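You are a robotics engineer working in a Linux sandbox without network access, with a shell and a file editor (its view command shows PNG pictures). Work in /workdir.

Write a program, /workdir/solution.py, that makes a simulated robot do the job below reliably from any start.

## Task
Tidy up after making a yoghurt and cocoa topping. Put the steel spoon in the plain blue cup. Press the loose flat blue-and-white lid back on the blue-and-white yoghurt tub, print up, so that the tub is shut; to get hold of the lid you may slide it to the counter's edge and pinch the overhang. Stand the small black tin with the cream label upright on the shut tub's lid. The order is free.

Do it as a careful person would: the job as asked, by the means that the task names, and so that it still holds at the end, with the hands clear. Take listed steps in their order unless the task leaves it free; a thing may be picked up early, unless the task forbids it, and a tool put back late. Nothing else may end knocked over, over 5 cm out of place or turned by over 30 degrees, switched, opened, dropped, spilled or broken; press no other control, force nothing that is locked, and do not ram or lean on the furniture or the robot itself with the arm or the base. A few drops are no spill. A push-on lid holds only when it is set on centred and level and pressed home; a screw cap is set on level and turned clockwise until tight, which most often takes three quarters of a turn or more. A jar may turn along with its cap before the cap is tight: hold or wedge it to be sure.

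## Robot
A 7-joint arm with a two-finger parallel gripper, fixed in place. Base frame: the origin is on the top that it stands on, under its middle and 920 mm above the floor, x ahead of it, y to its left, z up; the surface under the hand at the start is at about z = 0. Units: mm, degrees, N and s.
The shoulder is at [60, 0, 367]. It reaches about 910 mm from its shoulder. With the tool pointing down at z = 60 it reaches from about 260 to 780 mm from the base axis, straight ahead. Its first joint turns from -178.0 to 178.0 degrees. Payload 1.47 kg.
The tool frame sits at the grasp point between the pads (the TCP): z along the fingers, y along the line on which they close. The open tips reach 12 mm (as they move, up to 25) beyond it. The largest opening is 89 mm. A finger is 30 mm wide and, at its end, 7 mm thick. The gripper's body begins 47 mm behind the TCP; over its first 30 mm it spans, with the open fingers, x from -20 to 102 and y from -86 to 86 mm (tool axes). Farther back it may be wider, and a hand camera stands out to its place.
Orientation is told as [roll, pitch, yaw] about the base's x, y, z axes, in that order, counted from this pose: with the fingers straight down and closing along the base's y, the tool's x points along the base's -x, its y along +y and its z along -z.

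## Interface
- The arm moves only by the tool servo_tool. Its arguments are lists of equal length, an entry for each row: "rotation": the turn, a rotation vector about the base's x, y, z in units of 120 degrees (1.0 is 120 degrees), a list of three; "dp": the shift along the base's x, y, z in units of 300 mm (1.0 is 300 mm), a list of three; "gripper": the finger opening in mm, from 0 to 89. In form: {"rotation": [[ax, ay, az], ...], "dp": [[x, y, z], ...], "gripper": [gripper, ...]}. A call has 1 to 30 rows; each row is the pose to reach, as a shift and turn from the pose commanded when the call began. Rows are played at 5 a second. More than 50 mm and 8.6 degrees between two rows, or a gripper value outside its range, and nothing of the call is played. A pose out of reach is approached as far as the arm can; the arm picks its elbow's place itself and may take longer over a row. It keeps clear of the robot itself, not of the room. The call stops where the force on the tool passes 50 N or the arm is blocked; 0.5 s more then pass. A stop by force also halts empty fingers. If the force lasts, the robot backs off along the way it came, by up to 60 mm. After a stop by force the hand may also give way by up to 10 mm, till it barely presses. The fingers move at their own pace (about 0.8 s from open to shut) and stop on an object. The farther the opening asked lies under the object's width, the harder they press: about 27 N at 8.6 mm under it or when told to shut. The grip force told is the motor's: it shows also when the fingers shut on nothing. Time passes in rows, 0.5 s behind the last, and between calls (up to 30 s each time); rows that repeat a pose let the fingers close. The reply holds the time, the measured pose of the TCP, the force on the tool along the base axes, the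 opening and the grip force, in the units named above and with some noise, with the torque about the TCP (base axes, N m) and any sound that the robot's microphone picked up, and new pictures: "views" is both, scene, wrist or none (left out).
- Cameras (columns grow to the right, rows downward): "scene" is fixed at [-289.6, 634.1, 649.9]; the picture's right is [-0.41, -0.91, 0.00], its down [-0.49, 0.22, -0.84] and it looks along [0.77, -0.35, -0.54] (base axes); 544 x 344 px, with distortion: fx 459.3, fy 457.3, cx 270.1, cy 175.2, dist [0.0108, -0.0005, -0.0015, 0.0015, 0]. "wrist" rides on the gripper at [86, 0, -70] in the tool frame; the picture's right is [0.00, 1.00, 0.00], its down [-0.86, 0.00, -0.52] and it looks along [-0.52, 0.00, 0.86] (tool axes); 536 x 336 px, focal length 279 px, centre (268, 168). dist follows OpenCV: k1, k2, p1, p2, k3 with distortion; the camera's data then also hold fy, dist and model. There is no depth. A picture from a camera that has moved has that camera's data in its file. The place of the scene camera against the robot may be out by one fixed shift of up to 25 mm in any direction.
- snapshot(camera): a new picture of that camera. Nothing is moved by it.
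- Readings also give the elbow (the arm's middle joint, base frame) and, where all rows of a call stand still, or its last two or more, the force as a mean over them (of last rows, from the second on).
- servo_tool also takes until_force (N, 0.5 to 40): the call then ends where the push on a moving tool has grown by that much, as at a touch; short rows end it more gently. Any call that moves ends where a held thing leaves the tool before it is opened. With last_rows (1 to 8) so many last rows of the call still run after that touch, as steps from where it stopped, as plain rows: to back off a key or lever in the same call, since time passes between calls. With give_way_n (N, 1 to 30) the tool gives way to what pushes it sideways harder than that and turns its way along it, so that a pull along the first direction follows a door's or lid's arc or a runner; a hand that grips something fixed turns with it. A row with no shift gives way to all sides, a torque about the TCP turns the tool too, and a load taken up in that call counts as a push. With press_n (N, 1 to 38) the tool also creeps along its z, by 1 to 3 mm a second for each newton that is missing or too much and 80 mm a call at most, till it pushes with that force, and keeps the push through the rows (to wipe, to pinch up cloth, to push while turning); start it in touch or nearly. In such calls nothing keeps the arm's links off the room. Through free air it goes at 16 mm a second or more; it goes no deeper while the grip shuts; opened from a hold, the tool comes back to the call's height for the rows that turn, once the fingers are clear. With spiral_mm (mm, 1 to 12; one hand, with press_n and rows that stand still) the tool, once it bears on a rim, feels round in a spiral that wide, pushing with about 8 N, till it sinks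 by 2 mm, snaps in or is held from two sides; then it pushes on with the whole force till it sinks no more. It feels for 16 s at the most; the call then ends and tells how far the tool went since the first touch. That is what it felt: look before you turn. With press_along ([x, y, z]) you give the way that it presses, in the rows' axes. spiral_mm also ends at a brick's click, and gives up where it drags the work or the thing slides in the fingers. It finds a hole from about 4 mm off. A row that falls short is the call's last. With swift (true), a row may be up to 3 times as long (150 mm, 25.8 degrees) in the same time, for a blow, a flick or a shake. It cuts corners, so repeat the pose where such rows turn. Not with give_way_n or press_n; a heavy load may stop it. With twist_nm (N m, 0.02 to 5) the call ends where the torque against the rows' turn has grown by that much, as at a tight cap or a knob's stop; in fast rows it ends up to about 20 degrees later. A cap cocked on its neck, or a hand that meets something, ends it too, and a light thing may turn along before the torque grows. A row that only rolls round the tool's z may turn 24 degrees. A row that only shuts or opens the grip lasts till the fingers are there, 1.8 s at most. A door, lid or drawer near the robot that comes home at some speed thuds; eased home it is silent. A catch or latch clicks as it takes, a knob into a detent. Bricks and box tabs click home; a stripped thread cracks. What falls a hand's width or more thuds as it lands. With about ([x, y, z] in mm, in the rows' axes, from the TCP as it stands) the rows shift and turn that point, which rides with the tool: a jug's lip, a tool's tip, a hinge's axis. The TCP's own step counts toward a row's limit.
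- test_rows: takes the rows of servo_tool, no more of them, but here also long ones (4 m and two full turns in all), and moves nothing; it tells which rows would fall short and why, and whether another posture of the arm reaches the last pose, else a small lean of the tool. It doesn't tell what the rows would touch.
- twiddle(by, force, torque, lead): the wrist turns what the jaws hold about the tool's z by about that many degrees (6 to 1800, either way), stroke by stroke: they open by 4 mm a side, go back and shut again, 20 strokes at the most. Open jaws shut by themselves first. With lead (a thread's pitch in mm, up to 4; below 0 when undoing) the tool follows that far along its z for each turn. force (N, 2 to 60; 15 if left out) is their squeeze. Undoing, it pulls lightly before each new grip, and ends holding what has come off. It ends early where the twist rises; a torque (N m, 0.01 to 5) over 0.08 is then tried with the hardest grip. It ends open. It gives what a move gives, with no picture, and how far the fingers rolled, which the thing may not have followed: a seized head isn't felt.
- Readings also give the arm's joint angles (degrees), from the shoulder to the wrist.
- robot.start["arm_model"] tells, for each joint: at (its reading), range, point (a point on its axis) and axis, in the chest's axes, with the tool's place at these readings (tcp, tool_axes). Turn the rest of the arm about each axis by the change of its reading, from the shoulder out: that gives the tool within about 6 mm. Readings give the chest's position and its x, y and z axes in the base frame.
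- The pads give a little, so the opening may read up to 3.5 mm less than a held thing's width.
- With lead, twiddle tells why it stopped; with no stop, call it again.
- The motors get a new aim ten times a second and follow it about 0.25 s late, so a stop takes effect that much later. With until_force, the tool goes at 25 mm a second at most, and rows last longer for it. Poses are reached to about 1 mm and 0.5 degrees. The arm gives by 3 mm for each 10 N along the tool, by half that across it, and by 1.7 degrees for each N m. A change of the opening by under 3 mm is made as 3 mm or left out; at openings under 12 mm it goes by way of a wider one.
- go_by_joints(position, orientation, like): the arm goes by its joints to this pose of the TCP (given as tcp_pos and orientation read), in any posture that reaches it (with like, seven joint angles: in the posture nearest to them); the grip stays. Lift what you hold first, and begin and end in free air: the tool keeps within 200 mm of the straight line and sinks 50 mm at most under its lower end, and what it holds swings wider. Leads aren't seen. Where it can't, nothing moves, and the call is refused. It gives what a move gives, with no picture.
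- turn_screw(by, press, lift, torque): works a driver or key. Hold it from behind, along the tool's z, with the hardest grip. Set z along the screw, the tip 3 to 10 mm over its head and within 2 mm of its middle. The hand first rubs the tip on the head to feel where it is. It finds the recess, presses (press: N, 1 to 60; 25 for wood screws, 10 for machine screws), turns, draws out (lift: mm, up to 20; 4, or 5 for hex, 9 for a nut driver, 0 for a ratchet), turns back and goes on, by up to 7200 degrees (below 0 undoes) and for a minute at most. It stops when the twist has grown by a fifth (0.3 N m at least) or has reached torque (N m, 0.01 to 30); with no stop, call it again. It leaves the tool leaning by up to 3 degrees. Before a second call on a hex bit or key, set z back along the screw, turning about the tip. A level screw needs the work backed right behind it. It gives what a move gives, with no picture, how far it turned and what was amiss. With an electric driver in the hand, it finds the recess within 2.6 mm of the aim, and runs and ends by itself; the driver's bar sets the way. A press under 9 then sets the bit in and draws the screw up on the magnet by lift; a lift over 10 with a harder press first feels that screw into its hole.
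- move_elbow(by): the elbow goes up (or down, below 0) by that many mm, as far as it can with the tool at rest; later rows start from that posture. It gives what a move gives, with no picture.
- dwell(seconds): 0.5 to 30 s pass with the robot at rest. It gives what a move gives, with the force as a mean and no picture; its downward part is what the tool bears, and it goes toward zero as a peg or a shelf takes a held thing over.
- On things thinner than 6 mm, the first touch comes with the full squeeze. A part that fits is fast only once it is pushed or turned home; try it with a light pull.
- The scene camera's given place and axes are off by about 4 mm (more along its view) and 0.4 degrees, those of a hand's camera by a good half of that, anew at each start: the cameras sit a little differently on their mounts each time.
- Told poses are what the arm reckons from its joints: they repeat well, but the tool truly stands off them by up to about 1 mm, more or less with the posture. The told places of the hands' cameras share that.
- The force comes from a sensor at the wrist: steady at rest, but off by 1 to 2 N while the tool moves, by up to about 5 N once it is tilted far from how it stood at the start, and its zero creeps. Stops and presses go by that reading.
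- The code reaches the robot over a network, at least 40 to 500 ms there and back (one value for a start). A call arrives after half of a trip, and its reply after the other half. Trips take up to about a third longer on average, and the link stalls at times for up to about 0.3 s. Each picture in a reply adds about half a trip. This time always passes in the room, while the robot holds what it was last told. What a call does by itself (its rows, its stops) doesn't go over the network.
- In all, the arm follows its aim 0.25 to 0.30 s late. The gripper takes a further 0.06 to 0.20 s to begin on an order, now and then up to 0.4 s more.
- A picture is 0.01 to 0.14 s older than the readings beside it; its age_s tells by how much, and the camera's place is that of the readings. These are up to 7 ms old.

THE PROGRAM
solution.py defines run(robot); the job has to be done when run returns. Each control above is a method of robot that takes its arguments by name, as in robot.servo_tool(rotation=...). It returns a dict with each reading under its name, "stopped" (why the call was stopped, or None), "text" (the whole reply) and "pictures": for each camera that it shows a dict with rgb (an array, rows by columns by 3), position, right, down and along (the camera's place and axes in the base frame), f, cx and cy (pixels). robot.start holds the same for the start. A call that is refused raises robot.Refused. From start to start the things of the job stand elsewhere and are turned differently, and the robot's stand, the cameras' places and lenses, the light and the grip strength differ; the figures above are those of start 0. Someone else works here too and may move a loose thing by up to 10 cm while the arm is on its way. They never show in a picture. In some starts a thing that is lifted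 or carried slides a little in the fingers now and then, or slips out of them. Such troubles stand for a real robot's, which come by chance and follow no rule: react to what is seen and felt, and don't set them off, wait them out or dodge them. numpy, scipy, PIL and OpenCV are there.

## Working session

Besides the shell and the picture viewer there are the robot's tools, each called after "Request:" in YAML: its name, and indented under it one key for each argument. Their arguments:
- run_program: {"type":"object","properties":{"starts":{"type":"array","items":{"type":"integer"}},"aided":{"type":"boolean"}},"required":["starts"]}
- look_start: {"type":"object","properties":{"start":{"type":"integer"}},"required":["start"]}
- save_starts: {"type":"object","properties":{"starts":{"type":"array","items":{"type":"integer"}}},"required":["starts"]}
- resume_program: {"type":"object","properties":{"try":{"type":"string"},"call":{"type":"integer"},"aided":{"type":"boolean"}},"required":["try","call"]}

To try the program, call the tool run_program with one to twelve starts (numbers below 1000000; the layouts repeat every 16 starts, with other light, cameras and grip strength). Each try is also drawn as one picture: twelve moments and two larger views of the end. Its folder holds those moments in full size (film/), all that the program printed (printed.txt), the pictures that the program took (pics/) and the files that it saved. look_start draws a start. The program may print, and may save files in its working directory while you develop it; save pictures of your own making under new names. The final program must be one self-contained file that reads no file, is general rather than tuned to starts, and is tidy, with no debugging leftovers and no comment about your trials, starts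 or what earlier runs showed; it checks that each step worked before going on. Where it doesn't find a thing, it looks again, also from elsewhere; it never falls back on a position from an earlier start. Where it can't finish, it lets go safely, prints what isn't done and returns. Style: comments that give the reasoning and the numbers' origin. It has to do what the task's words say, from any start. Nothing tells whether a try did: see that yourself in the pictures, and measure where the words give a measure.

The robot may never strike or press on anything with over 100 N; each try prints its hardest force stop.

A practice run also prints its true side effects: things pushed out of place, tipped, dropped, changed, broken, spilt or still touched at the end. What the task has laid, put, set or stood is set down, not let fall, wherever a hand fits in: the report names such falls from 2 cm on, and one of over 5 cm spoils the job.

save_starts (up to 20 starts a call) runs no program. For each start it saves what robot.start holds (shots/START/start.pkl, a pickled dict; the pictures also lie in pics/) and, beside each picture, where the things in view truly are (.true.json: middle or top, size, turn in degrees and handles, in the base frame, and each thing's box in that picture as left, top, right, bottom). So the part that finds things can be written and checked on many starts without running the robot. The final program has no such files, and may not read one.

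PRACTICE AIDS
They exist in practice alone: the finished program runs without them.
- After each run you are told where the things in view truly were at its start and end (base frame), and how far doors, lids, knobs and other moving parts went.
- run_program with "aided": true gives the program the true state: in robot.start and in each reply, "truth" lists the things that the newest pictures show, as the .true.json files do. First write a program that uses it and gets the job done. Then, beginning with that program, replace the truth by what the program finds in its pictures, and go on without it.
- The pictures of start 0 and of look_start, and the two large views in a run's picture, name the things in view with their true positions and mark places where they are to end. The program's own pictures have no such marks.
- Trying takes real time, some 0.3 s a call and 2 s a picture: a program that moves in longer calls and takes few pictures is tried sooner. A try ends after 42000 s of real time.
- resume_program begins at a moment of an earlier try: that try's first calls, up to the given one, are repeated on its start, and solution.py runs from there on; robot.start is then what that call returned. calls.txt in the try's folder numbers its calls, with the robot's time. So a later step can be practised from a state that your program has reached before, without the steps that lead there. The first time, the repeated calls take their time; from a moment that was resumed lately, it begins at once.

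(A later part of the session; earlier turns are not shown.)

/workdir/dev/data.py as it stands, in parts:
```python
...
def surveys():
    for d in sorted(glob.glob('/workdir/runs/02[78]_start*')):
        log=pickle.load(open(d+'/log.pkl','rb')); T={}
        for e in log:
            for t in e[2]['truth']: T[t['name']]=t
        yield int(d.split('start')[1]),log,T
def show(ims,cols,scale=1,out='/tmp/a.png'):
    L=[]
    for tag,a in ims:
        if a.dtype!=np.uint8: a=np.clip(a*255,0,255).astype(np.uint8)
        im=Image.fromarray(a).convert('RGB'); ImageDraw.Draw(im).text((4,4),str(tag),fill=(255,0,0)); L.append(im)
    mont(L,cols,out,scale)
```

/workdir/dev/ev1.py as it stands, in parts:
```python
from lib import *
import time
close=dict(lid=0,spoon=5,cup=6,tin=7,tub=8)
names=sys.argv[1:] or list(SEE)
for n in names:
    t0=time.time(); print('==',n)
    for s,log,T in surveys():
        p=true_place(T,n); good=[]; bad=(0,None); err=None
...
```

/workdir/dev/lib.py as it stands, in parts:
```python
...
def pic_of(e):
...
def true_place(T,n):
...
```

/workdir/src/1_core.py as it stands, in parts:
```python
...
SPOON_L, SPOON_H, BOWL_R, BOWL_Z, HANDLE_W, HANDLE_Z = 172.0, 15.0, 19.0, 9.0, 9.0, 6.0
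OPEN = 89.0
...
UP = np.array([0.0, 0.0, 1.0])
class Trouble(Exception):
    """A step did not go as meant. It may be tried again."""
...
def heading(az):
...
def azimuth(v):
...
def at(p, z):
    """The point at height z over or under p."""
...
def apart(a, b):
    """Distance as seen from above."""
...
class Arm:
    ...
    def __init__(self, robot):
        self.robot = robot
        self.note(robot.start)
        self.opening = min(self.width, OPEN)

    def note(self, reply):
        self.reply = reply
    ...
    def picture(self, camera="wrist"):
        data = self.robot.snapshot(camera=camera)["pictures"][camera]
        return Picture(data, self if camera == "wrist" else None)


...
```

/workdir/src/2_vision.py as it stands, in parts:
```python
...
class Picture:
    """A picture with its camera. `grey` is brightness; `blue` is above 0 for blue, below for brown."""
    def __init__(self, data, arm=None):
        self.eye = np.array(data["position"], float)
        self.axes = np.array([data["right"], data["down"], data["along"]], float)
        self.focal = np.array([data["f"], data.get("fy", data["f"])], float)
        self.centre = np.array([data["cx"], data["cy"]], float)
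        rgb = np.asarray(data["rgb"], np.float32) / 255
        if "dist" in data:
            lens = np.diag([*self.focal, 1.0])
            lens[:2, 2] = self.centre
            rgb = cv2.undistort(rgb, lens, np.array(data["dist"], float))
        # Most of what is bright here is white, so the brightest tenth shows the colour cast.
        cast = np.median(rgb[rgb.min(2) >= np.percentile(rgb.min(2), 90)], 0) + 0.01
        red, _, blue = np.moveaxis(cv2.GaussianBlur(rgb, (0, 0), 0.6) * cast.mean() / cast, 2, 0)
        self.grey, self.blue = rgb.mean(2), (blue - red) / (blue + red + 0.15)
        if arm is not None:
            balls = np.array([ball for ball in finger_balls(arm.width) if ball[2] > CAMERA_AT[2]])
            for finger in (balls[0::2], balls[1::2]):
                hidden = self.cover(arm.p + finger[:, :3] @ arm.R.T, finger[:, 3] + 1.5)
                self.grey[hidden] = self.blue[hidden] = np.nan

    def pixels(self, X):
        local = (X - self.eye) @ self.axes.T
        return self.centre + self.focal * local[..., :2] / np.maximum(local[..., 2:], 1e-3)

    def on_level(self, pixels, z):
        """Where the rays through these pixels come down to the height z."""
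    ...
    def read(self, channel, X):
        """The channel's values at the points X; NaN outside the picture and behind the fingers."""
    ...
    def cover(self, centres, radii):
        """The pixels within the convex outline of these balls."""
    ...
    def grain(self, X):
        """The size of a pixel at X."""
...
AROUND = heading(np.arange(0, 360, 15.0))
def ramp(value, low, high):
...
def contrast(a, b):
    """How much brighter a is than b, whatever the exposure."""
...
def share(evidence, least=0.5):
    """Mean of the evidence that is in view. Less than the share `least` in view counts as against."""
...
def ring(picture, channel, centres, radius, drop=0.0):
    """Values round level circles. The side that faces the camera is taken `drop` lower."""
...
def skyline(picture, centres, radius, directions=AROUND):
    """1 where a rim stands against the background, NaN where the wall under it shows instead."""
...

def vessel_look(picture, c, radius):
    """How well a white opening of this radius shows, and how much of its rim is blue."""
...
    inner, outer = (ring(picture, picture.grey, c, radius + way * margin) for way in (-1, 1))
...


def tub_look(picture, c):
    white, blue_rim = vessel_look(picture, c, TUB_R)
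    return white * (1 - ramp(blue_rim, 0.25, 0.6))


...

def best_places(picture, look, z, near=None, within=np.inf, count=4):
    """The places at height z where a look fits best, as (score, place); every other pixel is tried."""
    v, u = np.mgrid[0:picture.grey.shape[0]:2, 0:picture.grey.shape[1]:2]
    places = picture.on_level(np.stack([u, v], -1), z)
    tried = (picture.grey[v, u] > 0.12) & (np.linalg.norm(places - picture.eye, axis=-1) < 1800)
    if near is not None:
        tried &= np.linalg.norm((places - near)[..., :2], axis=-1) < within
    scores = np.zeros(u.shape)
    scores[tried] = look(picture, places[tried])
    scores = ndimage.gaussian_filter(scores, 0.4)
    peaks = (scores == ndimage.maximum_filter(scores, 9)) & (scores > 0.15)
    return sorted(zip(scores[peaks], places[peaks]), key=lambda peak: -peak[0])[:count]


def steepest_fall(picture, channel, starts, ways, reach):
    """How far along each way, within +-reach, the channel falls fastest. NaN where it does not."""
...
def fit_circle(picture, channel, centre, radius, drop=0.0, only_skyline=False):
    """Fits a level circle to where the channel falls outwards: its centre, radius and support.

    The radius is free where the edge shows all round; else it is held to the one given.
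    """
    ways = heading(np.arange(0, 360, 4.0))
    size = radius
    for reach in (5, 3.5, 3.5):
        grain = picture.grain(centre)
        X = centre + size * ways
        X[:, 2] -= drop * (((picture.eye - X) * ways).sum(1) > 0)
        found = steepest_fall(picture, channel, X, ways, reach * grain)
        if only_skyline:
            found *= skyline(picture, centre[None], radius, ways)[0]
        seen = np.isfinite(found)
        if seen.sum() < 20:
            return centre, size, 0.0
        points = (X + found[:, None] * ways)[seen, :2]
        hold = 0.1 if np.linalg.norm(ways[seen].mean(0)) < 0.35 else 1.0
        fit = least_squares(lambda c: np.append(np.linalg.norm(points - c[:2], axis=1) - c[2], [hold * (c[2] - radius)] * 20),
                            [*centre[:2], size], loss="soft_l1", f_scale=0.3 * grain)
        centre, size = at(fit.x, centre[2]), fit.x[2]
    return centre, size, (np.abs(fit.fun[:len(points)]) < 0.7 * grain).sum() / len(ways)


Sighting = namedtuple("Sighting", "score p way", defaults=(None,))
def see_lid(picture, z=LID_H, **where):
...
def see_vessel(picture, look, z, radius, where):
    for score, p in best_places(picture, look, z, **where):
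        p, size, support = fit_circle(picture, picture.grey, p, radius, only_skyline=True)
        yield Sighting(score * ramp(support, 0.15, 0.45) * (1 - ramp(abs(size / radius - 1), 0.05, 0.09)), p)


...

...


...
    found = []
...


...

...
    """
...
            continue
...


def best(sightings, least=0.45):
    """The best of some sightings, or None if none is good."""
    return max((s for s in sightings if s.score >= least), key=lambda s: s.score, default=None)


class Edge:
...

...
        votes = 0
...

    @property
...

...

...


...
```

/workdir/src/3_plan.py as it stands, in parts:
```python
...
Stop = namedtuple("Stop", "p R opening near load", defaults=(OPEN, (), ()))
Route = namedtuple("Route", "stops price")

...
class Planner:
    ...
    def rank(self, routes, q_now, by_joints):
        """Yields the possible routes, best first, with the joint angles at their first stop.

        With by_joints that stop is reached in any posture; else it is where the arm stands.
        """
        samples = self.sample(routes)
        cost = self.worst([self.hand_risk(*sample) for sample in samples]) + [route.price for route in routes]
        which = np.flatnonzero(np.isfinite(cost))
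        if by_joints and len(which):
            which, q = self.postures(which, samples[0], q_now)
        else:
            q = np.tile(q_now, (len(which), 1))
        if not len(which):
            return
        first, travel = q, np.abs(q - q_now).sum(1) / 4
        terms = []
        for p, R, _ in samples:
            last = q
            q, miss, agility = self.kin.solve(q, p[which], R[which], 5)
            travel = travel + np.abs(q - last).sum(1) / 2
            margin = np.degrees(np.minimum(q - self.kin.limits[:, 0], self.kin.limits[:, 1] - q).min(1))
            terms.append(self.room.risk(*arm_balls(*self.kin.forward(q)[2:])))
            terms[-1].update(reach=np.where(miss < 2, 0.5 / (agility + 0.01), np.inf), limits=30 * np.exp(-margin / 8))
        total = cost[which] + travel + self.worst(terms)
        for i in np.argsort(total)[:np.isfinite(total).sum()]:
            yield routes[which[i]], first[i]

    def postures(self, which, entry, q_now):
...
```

```bash
cd /workdir
python - <<'EOF'
s=open('src/2_vision.py').read()
a=s.index('def vessel_look'); b=s.index('def tub_look')
s=s[:a]+'''def vessel_look(picture, c, radius):
    """How well a white opening of this radius shows, and how much of its rim is blue."""
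    margin, sky = np.maximum(2 * picture.grain(c), 2.5), skyline(picture, c, radius)
    inner, outer = (ring(picture, picture.grey, c, radius + way * margin) for way in (-1, 1))
    edge = share(ramp(contrast(inner, outer), 0.05, 0.25) * sky, 0.45)
    hollow = ring(picture, picture.grey, c, 0.75 * radius)
    filled = share(ramp(contrast(hollow, np.nanmedian(outer, 1)[:, None]), -0.1, 0.1))
    rim = np.fmax.reduce([ring(picture, picture.blue, c, radius + way * margin) for way in (-1, -0.5, 0, 0.5, 1)])
    inside = ring(picture, picture.blue, c, radius - 2.5 * margin)
    return edge * filled * (share(ramp(inside, 0.05, 0.15)) < 0.2), share(ramp(rim - inside, 0.06, 0.12) * sky, 0.4)


'''+s[b:]
s=s.replace("ramp(abs(size / radius - 1), 0.04, 0.08)","ramp(abs(size / radius - 1), 0.05, 0.09)")
a=s.index('def bowl_look'); b=s.index('def best_places')
s=s[:a]+s[b:]
a=s.index('def see_spoon'); b=s.index('def best(')
s=s[:a]+'''def ridge(left, middle, right):
    return ramp(contrast(middle, np.maximum(left, right)), 0.03, 0.2)


def bright_strips(picture, middle, half):
    """The middles and ways of the strips, as wide and long as the spoon's handle, that show best."""
    steps = np.arange(-half, half + 1, 2.0)
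    size, centre = len(steps), (len(steps) - 1) / 2
    plan = picture.read(picture.grey, middle + np.stack(np.broadcast_arrays(steps, steps[:, None], 0), -1))
    found = []
    for az in range(0, 180, 3):
        turn = cv2.getRotationMatrix2D((centre, centre), az, 1)
        turned = cv2.warpAffine(plan, turn, (size, size), borderValue=np.nan)
        strip = cv2.blur(np.nan_to_num(ridge(np.roll(turned, 4, 0), turned, np.roll(turned, -4, 0))), (61, 3))
        _, score, _, (u, v) = cv2.minMaxLoc(strip)
        found.append((score, middle + steps[u] * heading(az) + steps[v] * heading(az + 90), heading(az)))
    peaks = [b for a, b, c in zip(found[-1:] + found, found, found[1:] + found) if b[0] >= max(a[0], c[0], 0.3)]
    return [peak[1:] for peak in sorted(peaks, key=lambda peak: -peak[0])[:5]]


def see_spoon(picture, near=None, within=380.0):
    """The handle is a bright strip, with a free end and a bowl. Gives the bowl and the handle's way.

    The handle is looked for first, because the bowl mirrors the room and may hardly show.
    """
    middle = picture.on_level(picture.centre, HANDLE_Z) if near is None else at(near, HANDLE_Z)
    for p, way in bright_strips(picture, middle, within + SPOON_L):
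        line, across = p + np.arange(-60, 61, 4)[:, None] * way, np.cross(UP, way)
        left, right = (steepest_fall(picture, picture.grey, line + side * HANDLE_W / 2, side, 6) for side in (across, -across))
        good = np.abs(left + right) < 3
        if good.sum() < 12:
            continue
        middles = (line + (left - right)[:, None] / 2 * across)[good, :2].astype(np.float32)
        line = cv2.fitLine(middles, cv2.DIST_HUBER, 1, 0.01, 0.01)[:, 0]
        p, way = at(line[2:], HANDLE_Z), at(line[:2], 0)
        for way in (way, -way):
            bowls = p - np.arange(40, 140)[:, None] * way
            strip = bowls[:, None] + np.arange(BOWL_R + 3, SPOON_L - BOWL_R + 19, 2)[:, None] * way
            strip = ridge(*(picture.read(picture.grey, strip + side * HANDLE_W * across) for side in (-1, 0, 1)))
            handle, end = share(strip[:, :-10], 0.8), share(strip[:, -15:-10]) * (1 - share(strip[:, -8:]))
            inner, outer = (ring(picture, picture.grey, at(UP, BOWL_Z - HANDLE_Z) + bowls, BOWL_R + r) for r in (-4, 4))
            bowl = share(ramp(contrast(inner, outer), 0.03, 0.25), 0.8)
            scores = handle * (0.2 + 0.25 * end + 0.55 * ramp(bowl, 0.1, 0.8))
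            k = ndimage.gaussian_filter1d(scores, 1.5).argmax()
            if near is None or apart(bowls[k], near) < within:
                yield Sighting(scores[k], bowls[k], way)


'''+s[b:]
s+='''class Edge:
    """The counter's front edge, and the stretch of it along which open floor was seen."""

    def __init__(self, pictures, lid):
        # Coarse: of the lines near the lid, the one with most dark counter before bright floor.
        outward = heading(np.arange(0, 360, 2.0))[:, None, None]
        distance = np.arange(0, 260, 3.0)[:, None, None]
        X = at(lid, 0) + distance * outward + np.arange(-240, 241, 20)[:, None] * np.cross(UP, outward)
        votes = 0
        for picture in pictures:
            step = contrast(*(picture.read(picture.grey, X + side * outward) for side in (6, -6)))
            over_counter = ((X[:, :, :1] - picture.eye) * outward).sum(-1) > 20   # else the doors show
            votes = votes + np.nansum(ramp(step, 0.1, 0.4) * over_counter, -1)
        i, j = np.unravel_index(votes.argmax(), votes.shape)
        self.point, self.inward = X[i, j, 12], -outward[i, 0, 0]
        if votes[i, j] < 6:
            raise Trouble("the counter's edge does not show")
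        pictures = [picture for picture in pictures if self.inside(picture.eye) > 20]
        for reach in (9, 5):
            line = self.point + np.arange(-300, 301, 6)[:, None] * self.along
            found = np.concatenate([line + steepest_fall(picture, picture.grey, line, self.inward, reach)[:, None] * self.inward
                                    for picture in pictures])
            found = found[np.isfinite(found[:, 0]), :2].astype(np.float32)
            fit = cv2.fitLine(found, cv2.DIST_L1, 0, 0.01, 0.01)[:, 0]
            normal = at((-fit[1], fit[0]), 0)
            self.inward = normal * np.sign(normal @ self.inward)
            self.point = self.point + ((at(fit[2:], 0) - self.point) @ self.inward) * self.inward
        # The aisle reaches as far along the edge as the floor shows beyond it.
        steps = np.arange(-700, 701, 10)
        X = self.point + steps[:, None, None] * self.along - np.arange(10, 70, 10)[:, None] * self.inward
        floor = np.fmax.reduce([np.median(picture.read(picture.grey, X), 1) for picture in pictures])
        self.floor_grey = np.nanpercentile(floor, 75)
        runs = ndimage.label(ndimage.binary_closing(floor > 0.55 * self.floor_grey, np.ones(7)))[0]
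        self.span = steps[runs == np.bincount(runs[runs > 0]).argmax()][[0, -1]]

    @property
    def along(self):
        return np.cross(UP, self.inward)

    def inside(self, X):
        return (X - self.point) @ self.inward

    def into_aisle(self, X):
        along = (X - self.point) @ self.along
        return np.minimum(-self.inside(X), np.minimum(along - self.span[0], self.span[1] - along))


class Clutter:
    """Other bright things on the counter, and the wall: what is left when all space is carved
    away through which some picture sees the dark counter."""
    CELL = 10.0

    def __init__(self, edge):
        self.edge = edge
        self.corner = edge.point + 320 * edge.inward - [600, 600, -self.CELL]
        self.X = self.corner + self.CELL * np.moveaxis(np.indices((121, 121, 25)), 0, -1)
        self.free = edge.inside(self.X) < 100
        self.bright = np.zeros(self.free.shape, int)

    def carve(self, picture, cylinders):
        """Adds a picture, less the parts of it that show these known cylinders."""
        grey = ndimage.grey_closing(np.nan_to_num(picture.grey), 5)    # wipes out print and grout
        grey[np.isnan(picture.grey)] = np.nan
        for c, radius, top in cylinders:
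            hoops = np.concatenate([at(c, z) + radius * AROUND for z in (0, top)])
            grey[picture.cover(hoops, [4.0] * len(hoops))] = np.nan
        values = picture.read(grey, self.X)
        self.free |= values < 0.3 * self.edge.floor_grey
        self.bright += values >= 0.3 * self.edge.floor_grey
        solid = ndimage.binary_opening(~self.free & (self.bright >= 2), np.ones((2, 2, 1)))
        self.field = self.CELL * (ndimage.distance_transform_edt(~solid) - ndimage.distance_transform_edt(solid) * 0.5 - 0.3)
        self.solid = solid

    def gap(self, X):
        cells = np.moveaxis((X - self.corner) / self.CELL, -1, 0)
        return ndimage.map_coordinates(self.field, cells, order=1, mode="nearest")


'''
open('src/2_vision.py','w').write(s)
EOF
cd dev; sed -i 's/from lib import \*/from lib import */' ev1.py; python ev1.py cup spoon; python ev1.py tub | cut -c1-7,40-
cat > ev4.py <<'EOF'
from lib import *
import time
ims=[]
for s,log,T in surveys():
    P=[pic_of(e) for e in log]; lid=best(see_lid(P[0])).p; t0=time.time()
    n=heading(T['lid']['yaw']+90); o=''
    for ps in (P[:1],P[:5]):
        E=Edge(ps,lid); o+=' az %.2f inside %.1f span %s |'%((azimuth(E.inward)-azimuth(n)+180)%360-180,E.inside(lid),E.span)
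    t1=time.time(); C=Clutter(E); cyl=[(true_place(T,k),r,h) for k,r,h in(('lid',49,10),('tub',45,109),('cup',46,85),('tin',37,115))]
    for p in P[:5]+[P[7]]: C.carve(p,cyl)
    print(s,o,round(t1-t0,1),round(time.time()-t1,1))
    H=(C.solid*C.X[...,2]).max(2); im=cv2.applyColorMap(cv2.resize(H.T.astype(np.uint8),None,fx=3,fy=3,interpolation=cv2.INTER_NEAREST),cv2.COLORMAP_VIRIDIS)[...,::-1].copy()
    px=lambda p:tuple((((np.array(p)-C.corner)[:2]/10+.5)*3).astype(int).tolist())
    for c,r,h in cyl: cv2.circle(im,px(c),int(r*.3),(255,255,255),1)
    for k in('coffee box','recipe block'):
        if k in T:
            t=T[k]; a=heading(t['yaw']); b=heading(t['yaw']+90); cv2.polylines(im,[np.array([px(t['centre']+a*i*t['size'][0]/2+b*j*t['size'][1]/2) for i,j in((1,1),(1,-1),(-1,-1),(-1,1))])],True,(255,0,0))
    cv2.line(im,px(E.point+E.span[0]*E.along),px(E.point+E.span[1]*E.along),(255,255,255)); ims.append((s,im))
show(ims[:12],4)
EOF
python ev4.py
```

```text
== cup
16 survey 0.00 0.00 0.00 0.00 0.65 close 0.59 [-1.9  1.2] false 0 None
17 survey 0.00 0.65 0.41 0.76 0.00 close 0.97 [-0.6 -2.7] false 0.06 0 [358. 260.] 130
18 survey 0.00 0.00 0.00 0.91 0.98 close 0.96 [ 2.8 -0.6] false 0.0 4 [167. 121.] 308
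19 survey 0.00 0.00 0.00 0.87 0.81 close 0.82 [2.7 7.5] false 0.04 4 [162. 121.] 199
20 survey 0.00 0.00 0.00 0.89 0.98 close 0.93 [-1.7  1. ] false 0 None
21 survey 0.00 0.00 0.00 0.00 0.81 close 0.90 [-0.2 -0.1] false 0.05 7 [383. 200.] 365
22 survey 1.00 0.00 0.00 0.00 0.87 close 0.98 [2.1 1.4] false 0 None
23 survey 0.00 0.00 0.00 0.19 0.90 close 0.86 [-3.2 -2.7] false 0 None
24 survey 0.00 0.00 0.00 0.00 0.81 close 0.83 [ 0.4 -0.2] false 0 None
25 survey 0.00 0.00 0.00 0.90 0.97 close 0.91 [ 1.1 -0.5] false 0 None
26 survey 0.00 0.00 0.00 0.43 0.84 close 0.97 [0.4 1. ] false 0 None
27 survey 0.00 0.00 0.00 0.89 0.96 close 0.94 [-1.1 -0.9] false 0 None
28 survey 0.00 0.17 0.00 0.87 0.94 close 0.93 [ 2.7 -0.7] false 0 None
29 survey 0.00 0.00 0.00 0.43 0.93 close 0.87 [0.7 2.4] false 0.01 7 [381. 217.] 233
30 survey 0.00 0.00 0.00 0.32 0.98 close 0.98 [0.9 0. ] false 0 None
31 survey 0.00 0.00 0.00 0.91 0.99 close 0.98 [2.5 1. ] false 0.13 7 [337. 220.] 161
0.56 s/pic
== spoon
16 survey 0.92 0.00 0.00 0.00 0.45 close 0.81 [1.3 0.6] false 0.45 0 [341. 261.] 171
17 survey 0.93 0.00 0.00 0.61 1.00 close 1.00 [-1.1 -3. ] false 0.46 0 [191. 283.] 171
18 survey 0.00 0.00 0.00 0.00 0.83 close 0.99 [2.  3.5] false 0.6 5 [229. 230.] 176
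19 survey 1.00 0.00 0.00 0.30 0.81 close 1.00 [1.7 9.2] false 0.53 4 [169. 149.] 183
20 survey 0.97 0.00 0.00 0.00 0.90 close 1.00 [-0.9 -0.4] false 0.48 4 [236. 118.] 175
21 survey 0.60 0.00 0.00 0.36 0.96 close 0.77 [2.4 0.2] false 0.55 6 [151.  20.] 176
22 survey 0.99 0.00 0.00 0.00 0.65 close 0.99 [1.8 1.6] false 0.45 5 [236. 228.] 170
23 survey 0.96 0.29 0.00 0.00 1.00 close 1.00 [-0.2 -2.2] false 0.45 0 [280. 202.] 170
24 survey 0.68 0.00 0.00 0.00 0.70 close 0.69 [ 0.6 -4.3] false 0.43 4 [277. 200.] 148
25 survey 0.90 0.00 0.00 0.53 1.00 close 1.00 [-0.2  0.5] false 0.51 5 [208. 205.] 170
26 survey 0.75 0.00 0.00 0.45 0.60 close 0.75 [-1.5 -0.4] false 0.5 6 [242. 280.] 179
27 survey 0.95 0.00 0.00 0.00 1.00 close 1.00 [-3.6 -0.5] false 0.53 3 [450. 163.] 284
28 survey 0.86 0.95 0.00 0.61 1.00 close 1.00 [ 2.5 -2.4] false 0.54 4 [335. 184.] 174
29 survey 1.00 0.31 0.00 0.00 1.00 close 1.00 [-1.   3.5] false 0.45 0 [280. 198.] 176
30 survey 0.68 0.00 0.00 0.42 0.94 close 0.93 [ 0.  -0.3] false 0.58 4 [319. 197.] 171
31 survey 0.37 0.00 0.00 0.91 0.90 close 0.91 [ 4.3 -0.9] false 0.51 3 [214. 246.] 174
0.22 s/pic
== tub
16 surve 0.98 [0.5 0.8] false 0.11 4 [491. 183.] 594
17 surve 0.98 [ 0.5 -3.2] false 0.19 1 [464. 249.] 124
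18 surve 0.94 [3.2 0.5] false 0.3 4 [356.  44.] 289
19 surve 0.92 [6.1 3.1] false 0.25 4 [292. 118.] 353
20 surve 0.93 [-2.   1.7] false 0.23 4 [363.  69.] 310
21 surve 0.78 [0.7 0.7] false 0.42 4 [273. 159.] 356
22 surve 0.97 [2.4 0.2] false 0.29 4 [238.  75.] 288
23 surve 0.80 [-2.6 -3.2] false 0.45 4 [261.  38.] 283
24 surve 0.71 [ 0.2 -0.2] false 0.4 4 [267.  80.] 291
25 surve 0.80 [ 1.2 -0.2] false 0.37 4 [381.  59.] 453
26 surve 0.81 [0.4 1.2] false 0.11 3 [ 63. 193.] 45
27 surve 0.92 [-1.6 -2.6] false 0.44 4 [301.  45.] 448
28 surve 0.91 [ 1.7 -0.1] false 0.25 2 [195. 223.] 151
29 surve 0.94 [1.  0.8] false 0.46 4 [288.  46.] 316
30 surve 0.97 [0.7 0.8] false 0.19 7 [188. 215.] 353
31 surve 0.98 [ 2.4 -0.2] false 0.18 6 [210. 170.] 141
0.65 s/
16  az -0.04 inside 79.0 span [-120  240] | az -0.06 inside 76.2 span [-260  590] | 0.4 0.4
17  az 114.99 inside 186.8 span [-70 130] | az 0.00 inside 77.2 span [-260  590] | 0.3 0.4
18  az 0.03 inside 79.1 span [-160  380] | az -0.02 inside 80.4 span [-300  640] | 0.3 0.4
19  az -174.78 inside 84.1 span [-270 -140] | az 0.13 inside 71.4 span [-270  590] | 0.3 0.4
20  az 0.31 inside 79.8 span [-120  240] | az 0.17 inside 79.5 span [-260  590] | 0.3 0.4
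21  az 0.47 inside 79.7 span [-120  240] | az 0.06 inside 78.6 span [-270  590] | 0.4 0.4
22  az 0.25 inside 78.4 span [-110  200] | az 0.19 inside 75.7 span [-250  590] | 0.3 0.4
23  az 175.93 inside 43.2 span [-310 -160] | az -0.02 inside 82.4 span [-240  600] | 0.3 0.4
24  az 0.28 inside 79.9 span [-160  240] | az 0.24 inside 79.3 span [-300  620] | 0.3 0.4
25  az 0.44 inside 79.8 span [-130  210] | az 0.12 inside 79.2 span [-280  600] | 0.3 0.4
26  az 0.17 inside 120.8 span [-70 250] | az 0.13 inside 120.3 span [-70 670] | 0.4 0.5
27  az 0.18 inside 79.4 span [-110  220] | az 0.51 inside 79.8 span [-240  300] | 0.4 0.5
28  az 0.13 inside 80.5 span [-110  190] | az -0.29 inside 80.5 span [-250  340] | 0.4 0.5
29  az 171.26 inside 53.9 span [-330 -180] | az 0.21 inside 75.7 span [-240  600] | 0.4 0.4
30  az 0.54 inside 78.3 span [-160  230] | az 0.32 inside 77.2 span [-310  620] | 0.4 0.4
31  az 0.10 inside 49.8 span [-140  410] | az 0.08 inside 49.0 span [-290  570] | 0.3 0.4
```

View /tmp/a.png

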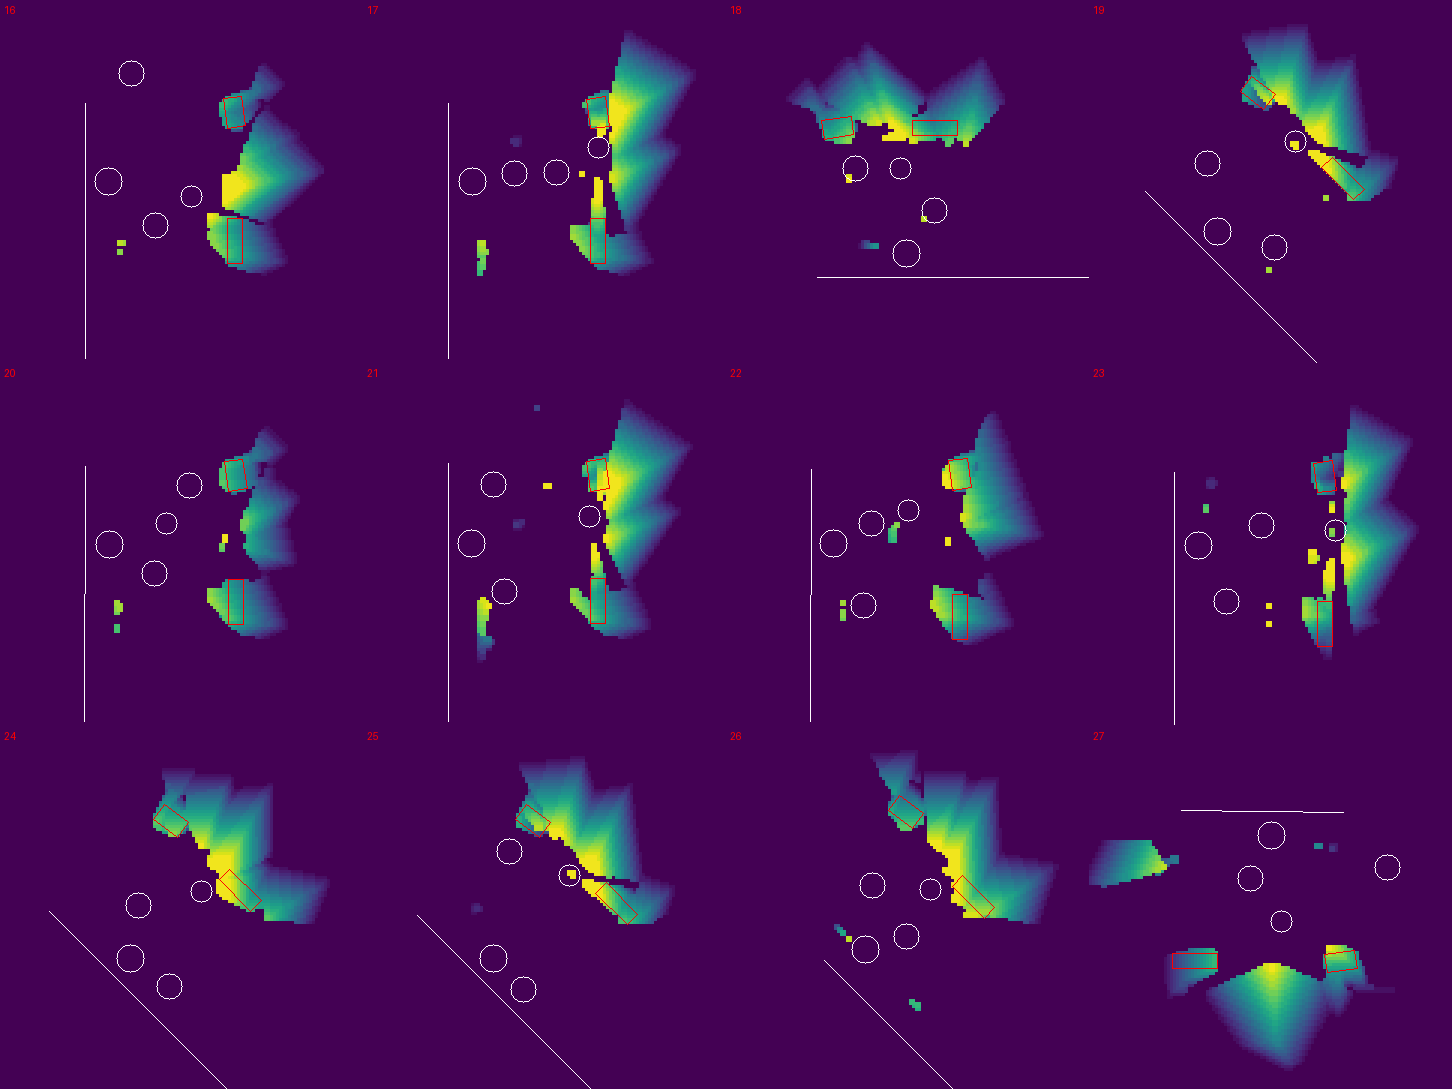

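```bash
cd /workdir
python - <<'EOF'
s=open('src/2_vision.py').read()
s=s.replace('''        self.eye = np.array(data["position"], float)
        self.axes = np.array([data["right"], data["down"], data["along"]], float)
''','''        self.told = np.array(data["position"], float), np.array([data["right"], data["down"], data["along"]], float)
        self.eye, self.axes = self.told
''')
s=s.replace('''    def pixels(self, X):''','''    def correct(self, error):
        """Allows for the camera's error on its mount: a shift and a turn in its own axes."""
        eye, axes = self.told
        self.eye, self.axes = eye + error[:3] @ axes, Rotation.from_rotvec(error[3:], degrees=True).as_matrix() @ axes
        return self

    def pixels(self, X):''')
s=s.replace("< 0.7 * grain).sum()","< grain).sum()")
s=s.replace('''            step = contrast(*(picture.read(picture.grey, X + side * outward) for side in (6, -6)))
''','''            near, far = (contrast(*(picture.read(picture.grey, X + side * outward) for side in sides))
                         for sides in ((5, -5), (45, -25)))
''').replace("np.nansum(ramp(step, 0.1, 0.4) * over_counter, -1)","np.nansum(ramp(near, 0.02, 0.2) * ramp(far, 0.02, 0.2) * over_counter, -1)")
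s=s.replace("if votes[i, j] < 6:","if votes[i, j] < 5:")
s=s.replace('''        floor = np.fmax.reduce([np.median(picture.read(picture.grey, X), 1) for picture in pictures])
        self.floor_grey = np.nanpercentile(floor, 75)
        runs = ndimage.label(ndimage.binary_closing(floor > 0.55 * self.floor_grey, np.ones(7)))[0]
        self.span = steps[runs == np.bincount(runs[runs > 0]).argmax()][[0, -1]]
''','''        grey = np.fmax.reduce([np.median(picture.read(picture.grey, X), 1) for picture in pictures])
        self.floor_grey = np.nanpercentile(grey, 75)
        floor = grey > 0.55 * self.floor_grey
        runs = ndimage.label(ndimage.binary_closing(floor | np.isnan(grey), np.ones(7), border_value=1))[0]
        self.span = steps[floor & (runs == np.bincount(runs[floor]).argmax())][[0, -1]]
''')
s=s.replace('''        solid = ndimage.binary_opening(~self.free & (self.bright >= 2), np.ones((2, 2, 1)))
''','''        # Nothing floats: a cell is solid only if all under it are. Specks of glare are dropped.
        solid = np.logical_and.accumulate(~self.free, 2) & (self.bright >= 2)
        solid = ndimage.binary_opening(solid, np.ones((3, 3, 3)))
''')
s+='''def camera_error(pictures, labels):
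    """The wrist camera's error on its mount, from sightings of one label; None if they disagree.

    The weights are the spreads that the robot's description gives: some 3 mm and 0.3 degrees.
    """
    seen = [picture.pixels(label) for picture, label in zip(pictures, labels)]

    def misfit(x):
        place = at(x[6:], labels[0][2])
        misses = [picture.correct(x[:6]).pixels(place) - pixel for picture, pixel in zip(pictures, seen)]
        return np.append(np.array(misses) / 0.25, x[:6] / [3, 3, 5, 0.3, 0.3, 0.3])

    fit = least_squares(misfit, [0, 0, 0, 0, 0, 0, *labels[0][:2]], diff_step=None)
    return fit.x[:6] if np.abs(fit.fun[:-6]).max() < 5 else None


'''
s=s.replace(", diff_step=None","")
open('src/2_vision.py','w').write(s)

s=open('src/1_core.py').read()
s=s.replace('''        self.opening = min(self.width, OPEN)
''','''        self.opening = min(self.width, OPEN)
        self.camera_error = np.zeros(6)
''')
s=s.replace('''        return Picture(data, self if camera == "wrist" else None)''','''        return Picture(data, self).correct(self.camera_error) if camera == "wrist" else Picture(data)''')
open('src/1_core.py','w').write(s)

s=open('src/3_plan.py').read()
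s=s.replace('Route = namedtuple("Route", "stops price")','''Route = namedtuple("Route", "stops price choice", defaults=((),))
Plan = namedtuple("Plan", "cost route first last")    # with the joint angles at its two ends''')
s=s.replace('''        """Yields the possible routes, best first, with the joint angles at their first stop.

        With by_joints that stop is reached in any posture; else it is where the arm stands.
        """''','''        """The possible routes as plans, best first.

        With by_joints the first stop is reached in any posture; else it is where the arm stands.
        """''')
s=s.replace('''            return
        first''','''            return []
        first''')
s=s.replace('''        for i in np.argsort(total)[:np.isfinite(total).sum()]:
            yield routes[which[i]], first[i]
''','''        return [Plan(total[i], routes[which[i]], first[i], q[i]) for i in np.argsort(total) if np.isfinite(total[i])]
''')
open('src/3_plan.py','w').write(s)
EOF
cd dev; python ev4.py
```

```text
16  az -13.77 inside 54.9 span [-150  190] | az -0.06 inside 76.2 span [-260  590] | 0.6 0.4
17  az -13.83 inside 52.3 span [-150  190] | az 0.00 inside 77.2 span [-260  590] | 0.6 0.4
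18  az 0.03 inside 79.1 span [-160  380] | az -0.02 inside 80.4 span [-300  640] | 0.6 0.4
19  az -11.13 inside 44.7 span [-150  180] | az 0.13 inside 71.4 span [-270  590] | 0.7 0.4
20  az 0.28 inside 79.7 span [-130  240] | az 0.17 inside 79.5 span [-260  590] | 0.7 0.5
21  az 0.47 inside 79.7 span [-130  240] | az 0.06 inside 78.6 span [-270  590] | 0.7 0.4
22  az -10.59 inside 56.6 span [-130  210] | az 0.19 inside 75.7 span [-250  590] | 0.7 0.4
23  az -10.17 inside 59.5 span [-120  210] | az -0.02 inside 82.4 span [-240  600] | 0.7 0.5
24  az 0.28 inside 79.9 span [-160  240] | az 0.24 inside 79.3 span [-300  620] | 0.7 0.5
25  az -3.87 inside 71.8 span [-140  210] | az 0.12 inside 79.2 span [-280  600] | 0.7 0.4
26  az 0.18 inside 120.8 span [-70 250] | az 0.13 inside 120.3 span [-290  670] | 0.6 0.4
27  az -6.84 inside 63.1 span [-120  240] | az 0.51 inside 79.8 span [-240  630] | 0.6 0.4
28  az 0.14 inside 80.5 span [-110  190] | az -0.30 inside 80.5 span [-250  650] | 0.6 0.4
29  az -15.69 inside 55.3 span [-140  200] | az 0.21 inside 75.7 span [-240  600] | 0.6 0.4
30  az 0.54 inside 78.3 span [-160  230] | az 0.32 inside 77.2 span [-310  620] | 0.6 0.4
31  az 0.10 inside 49.8 span [-140  410] | az 0.08 inside 49.0 span [-290  570] | 0.6 0.4
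```

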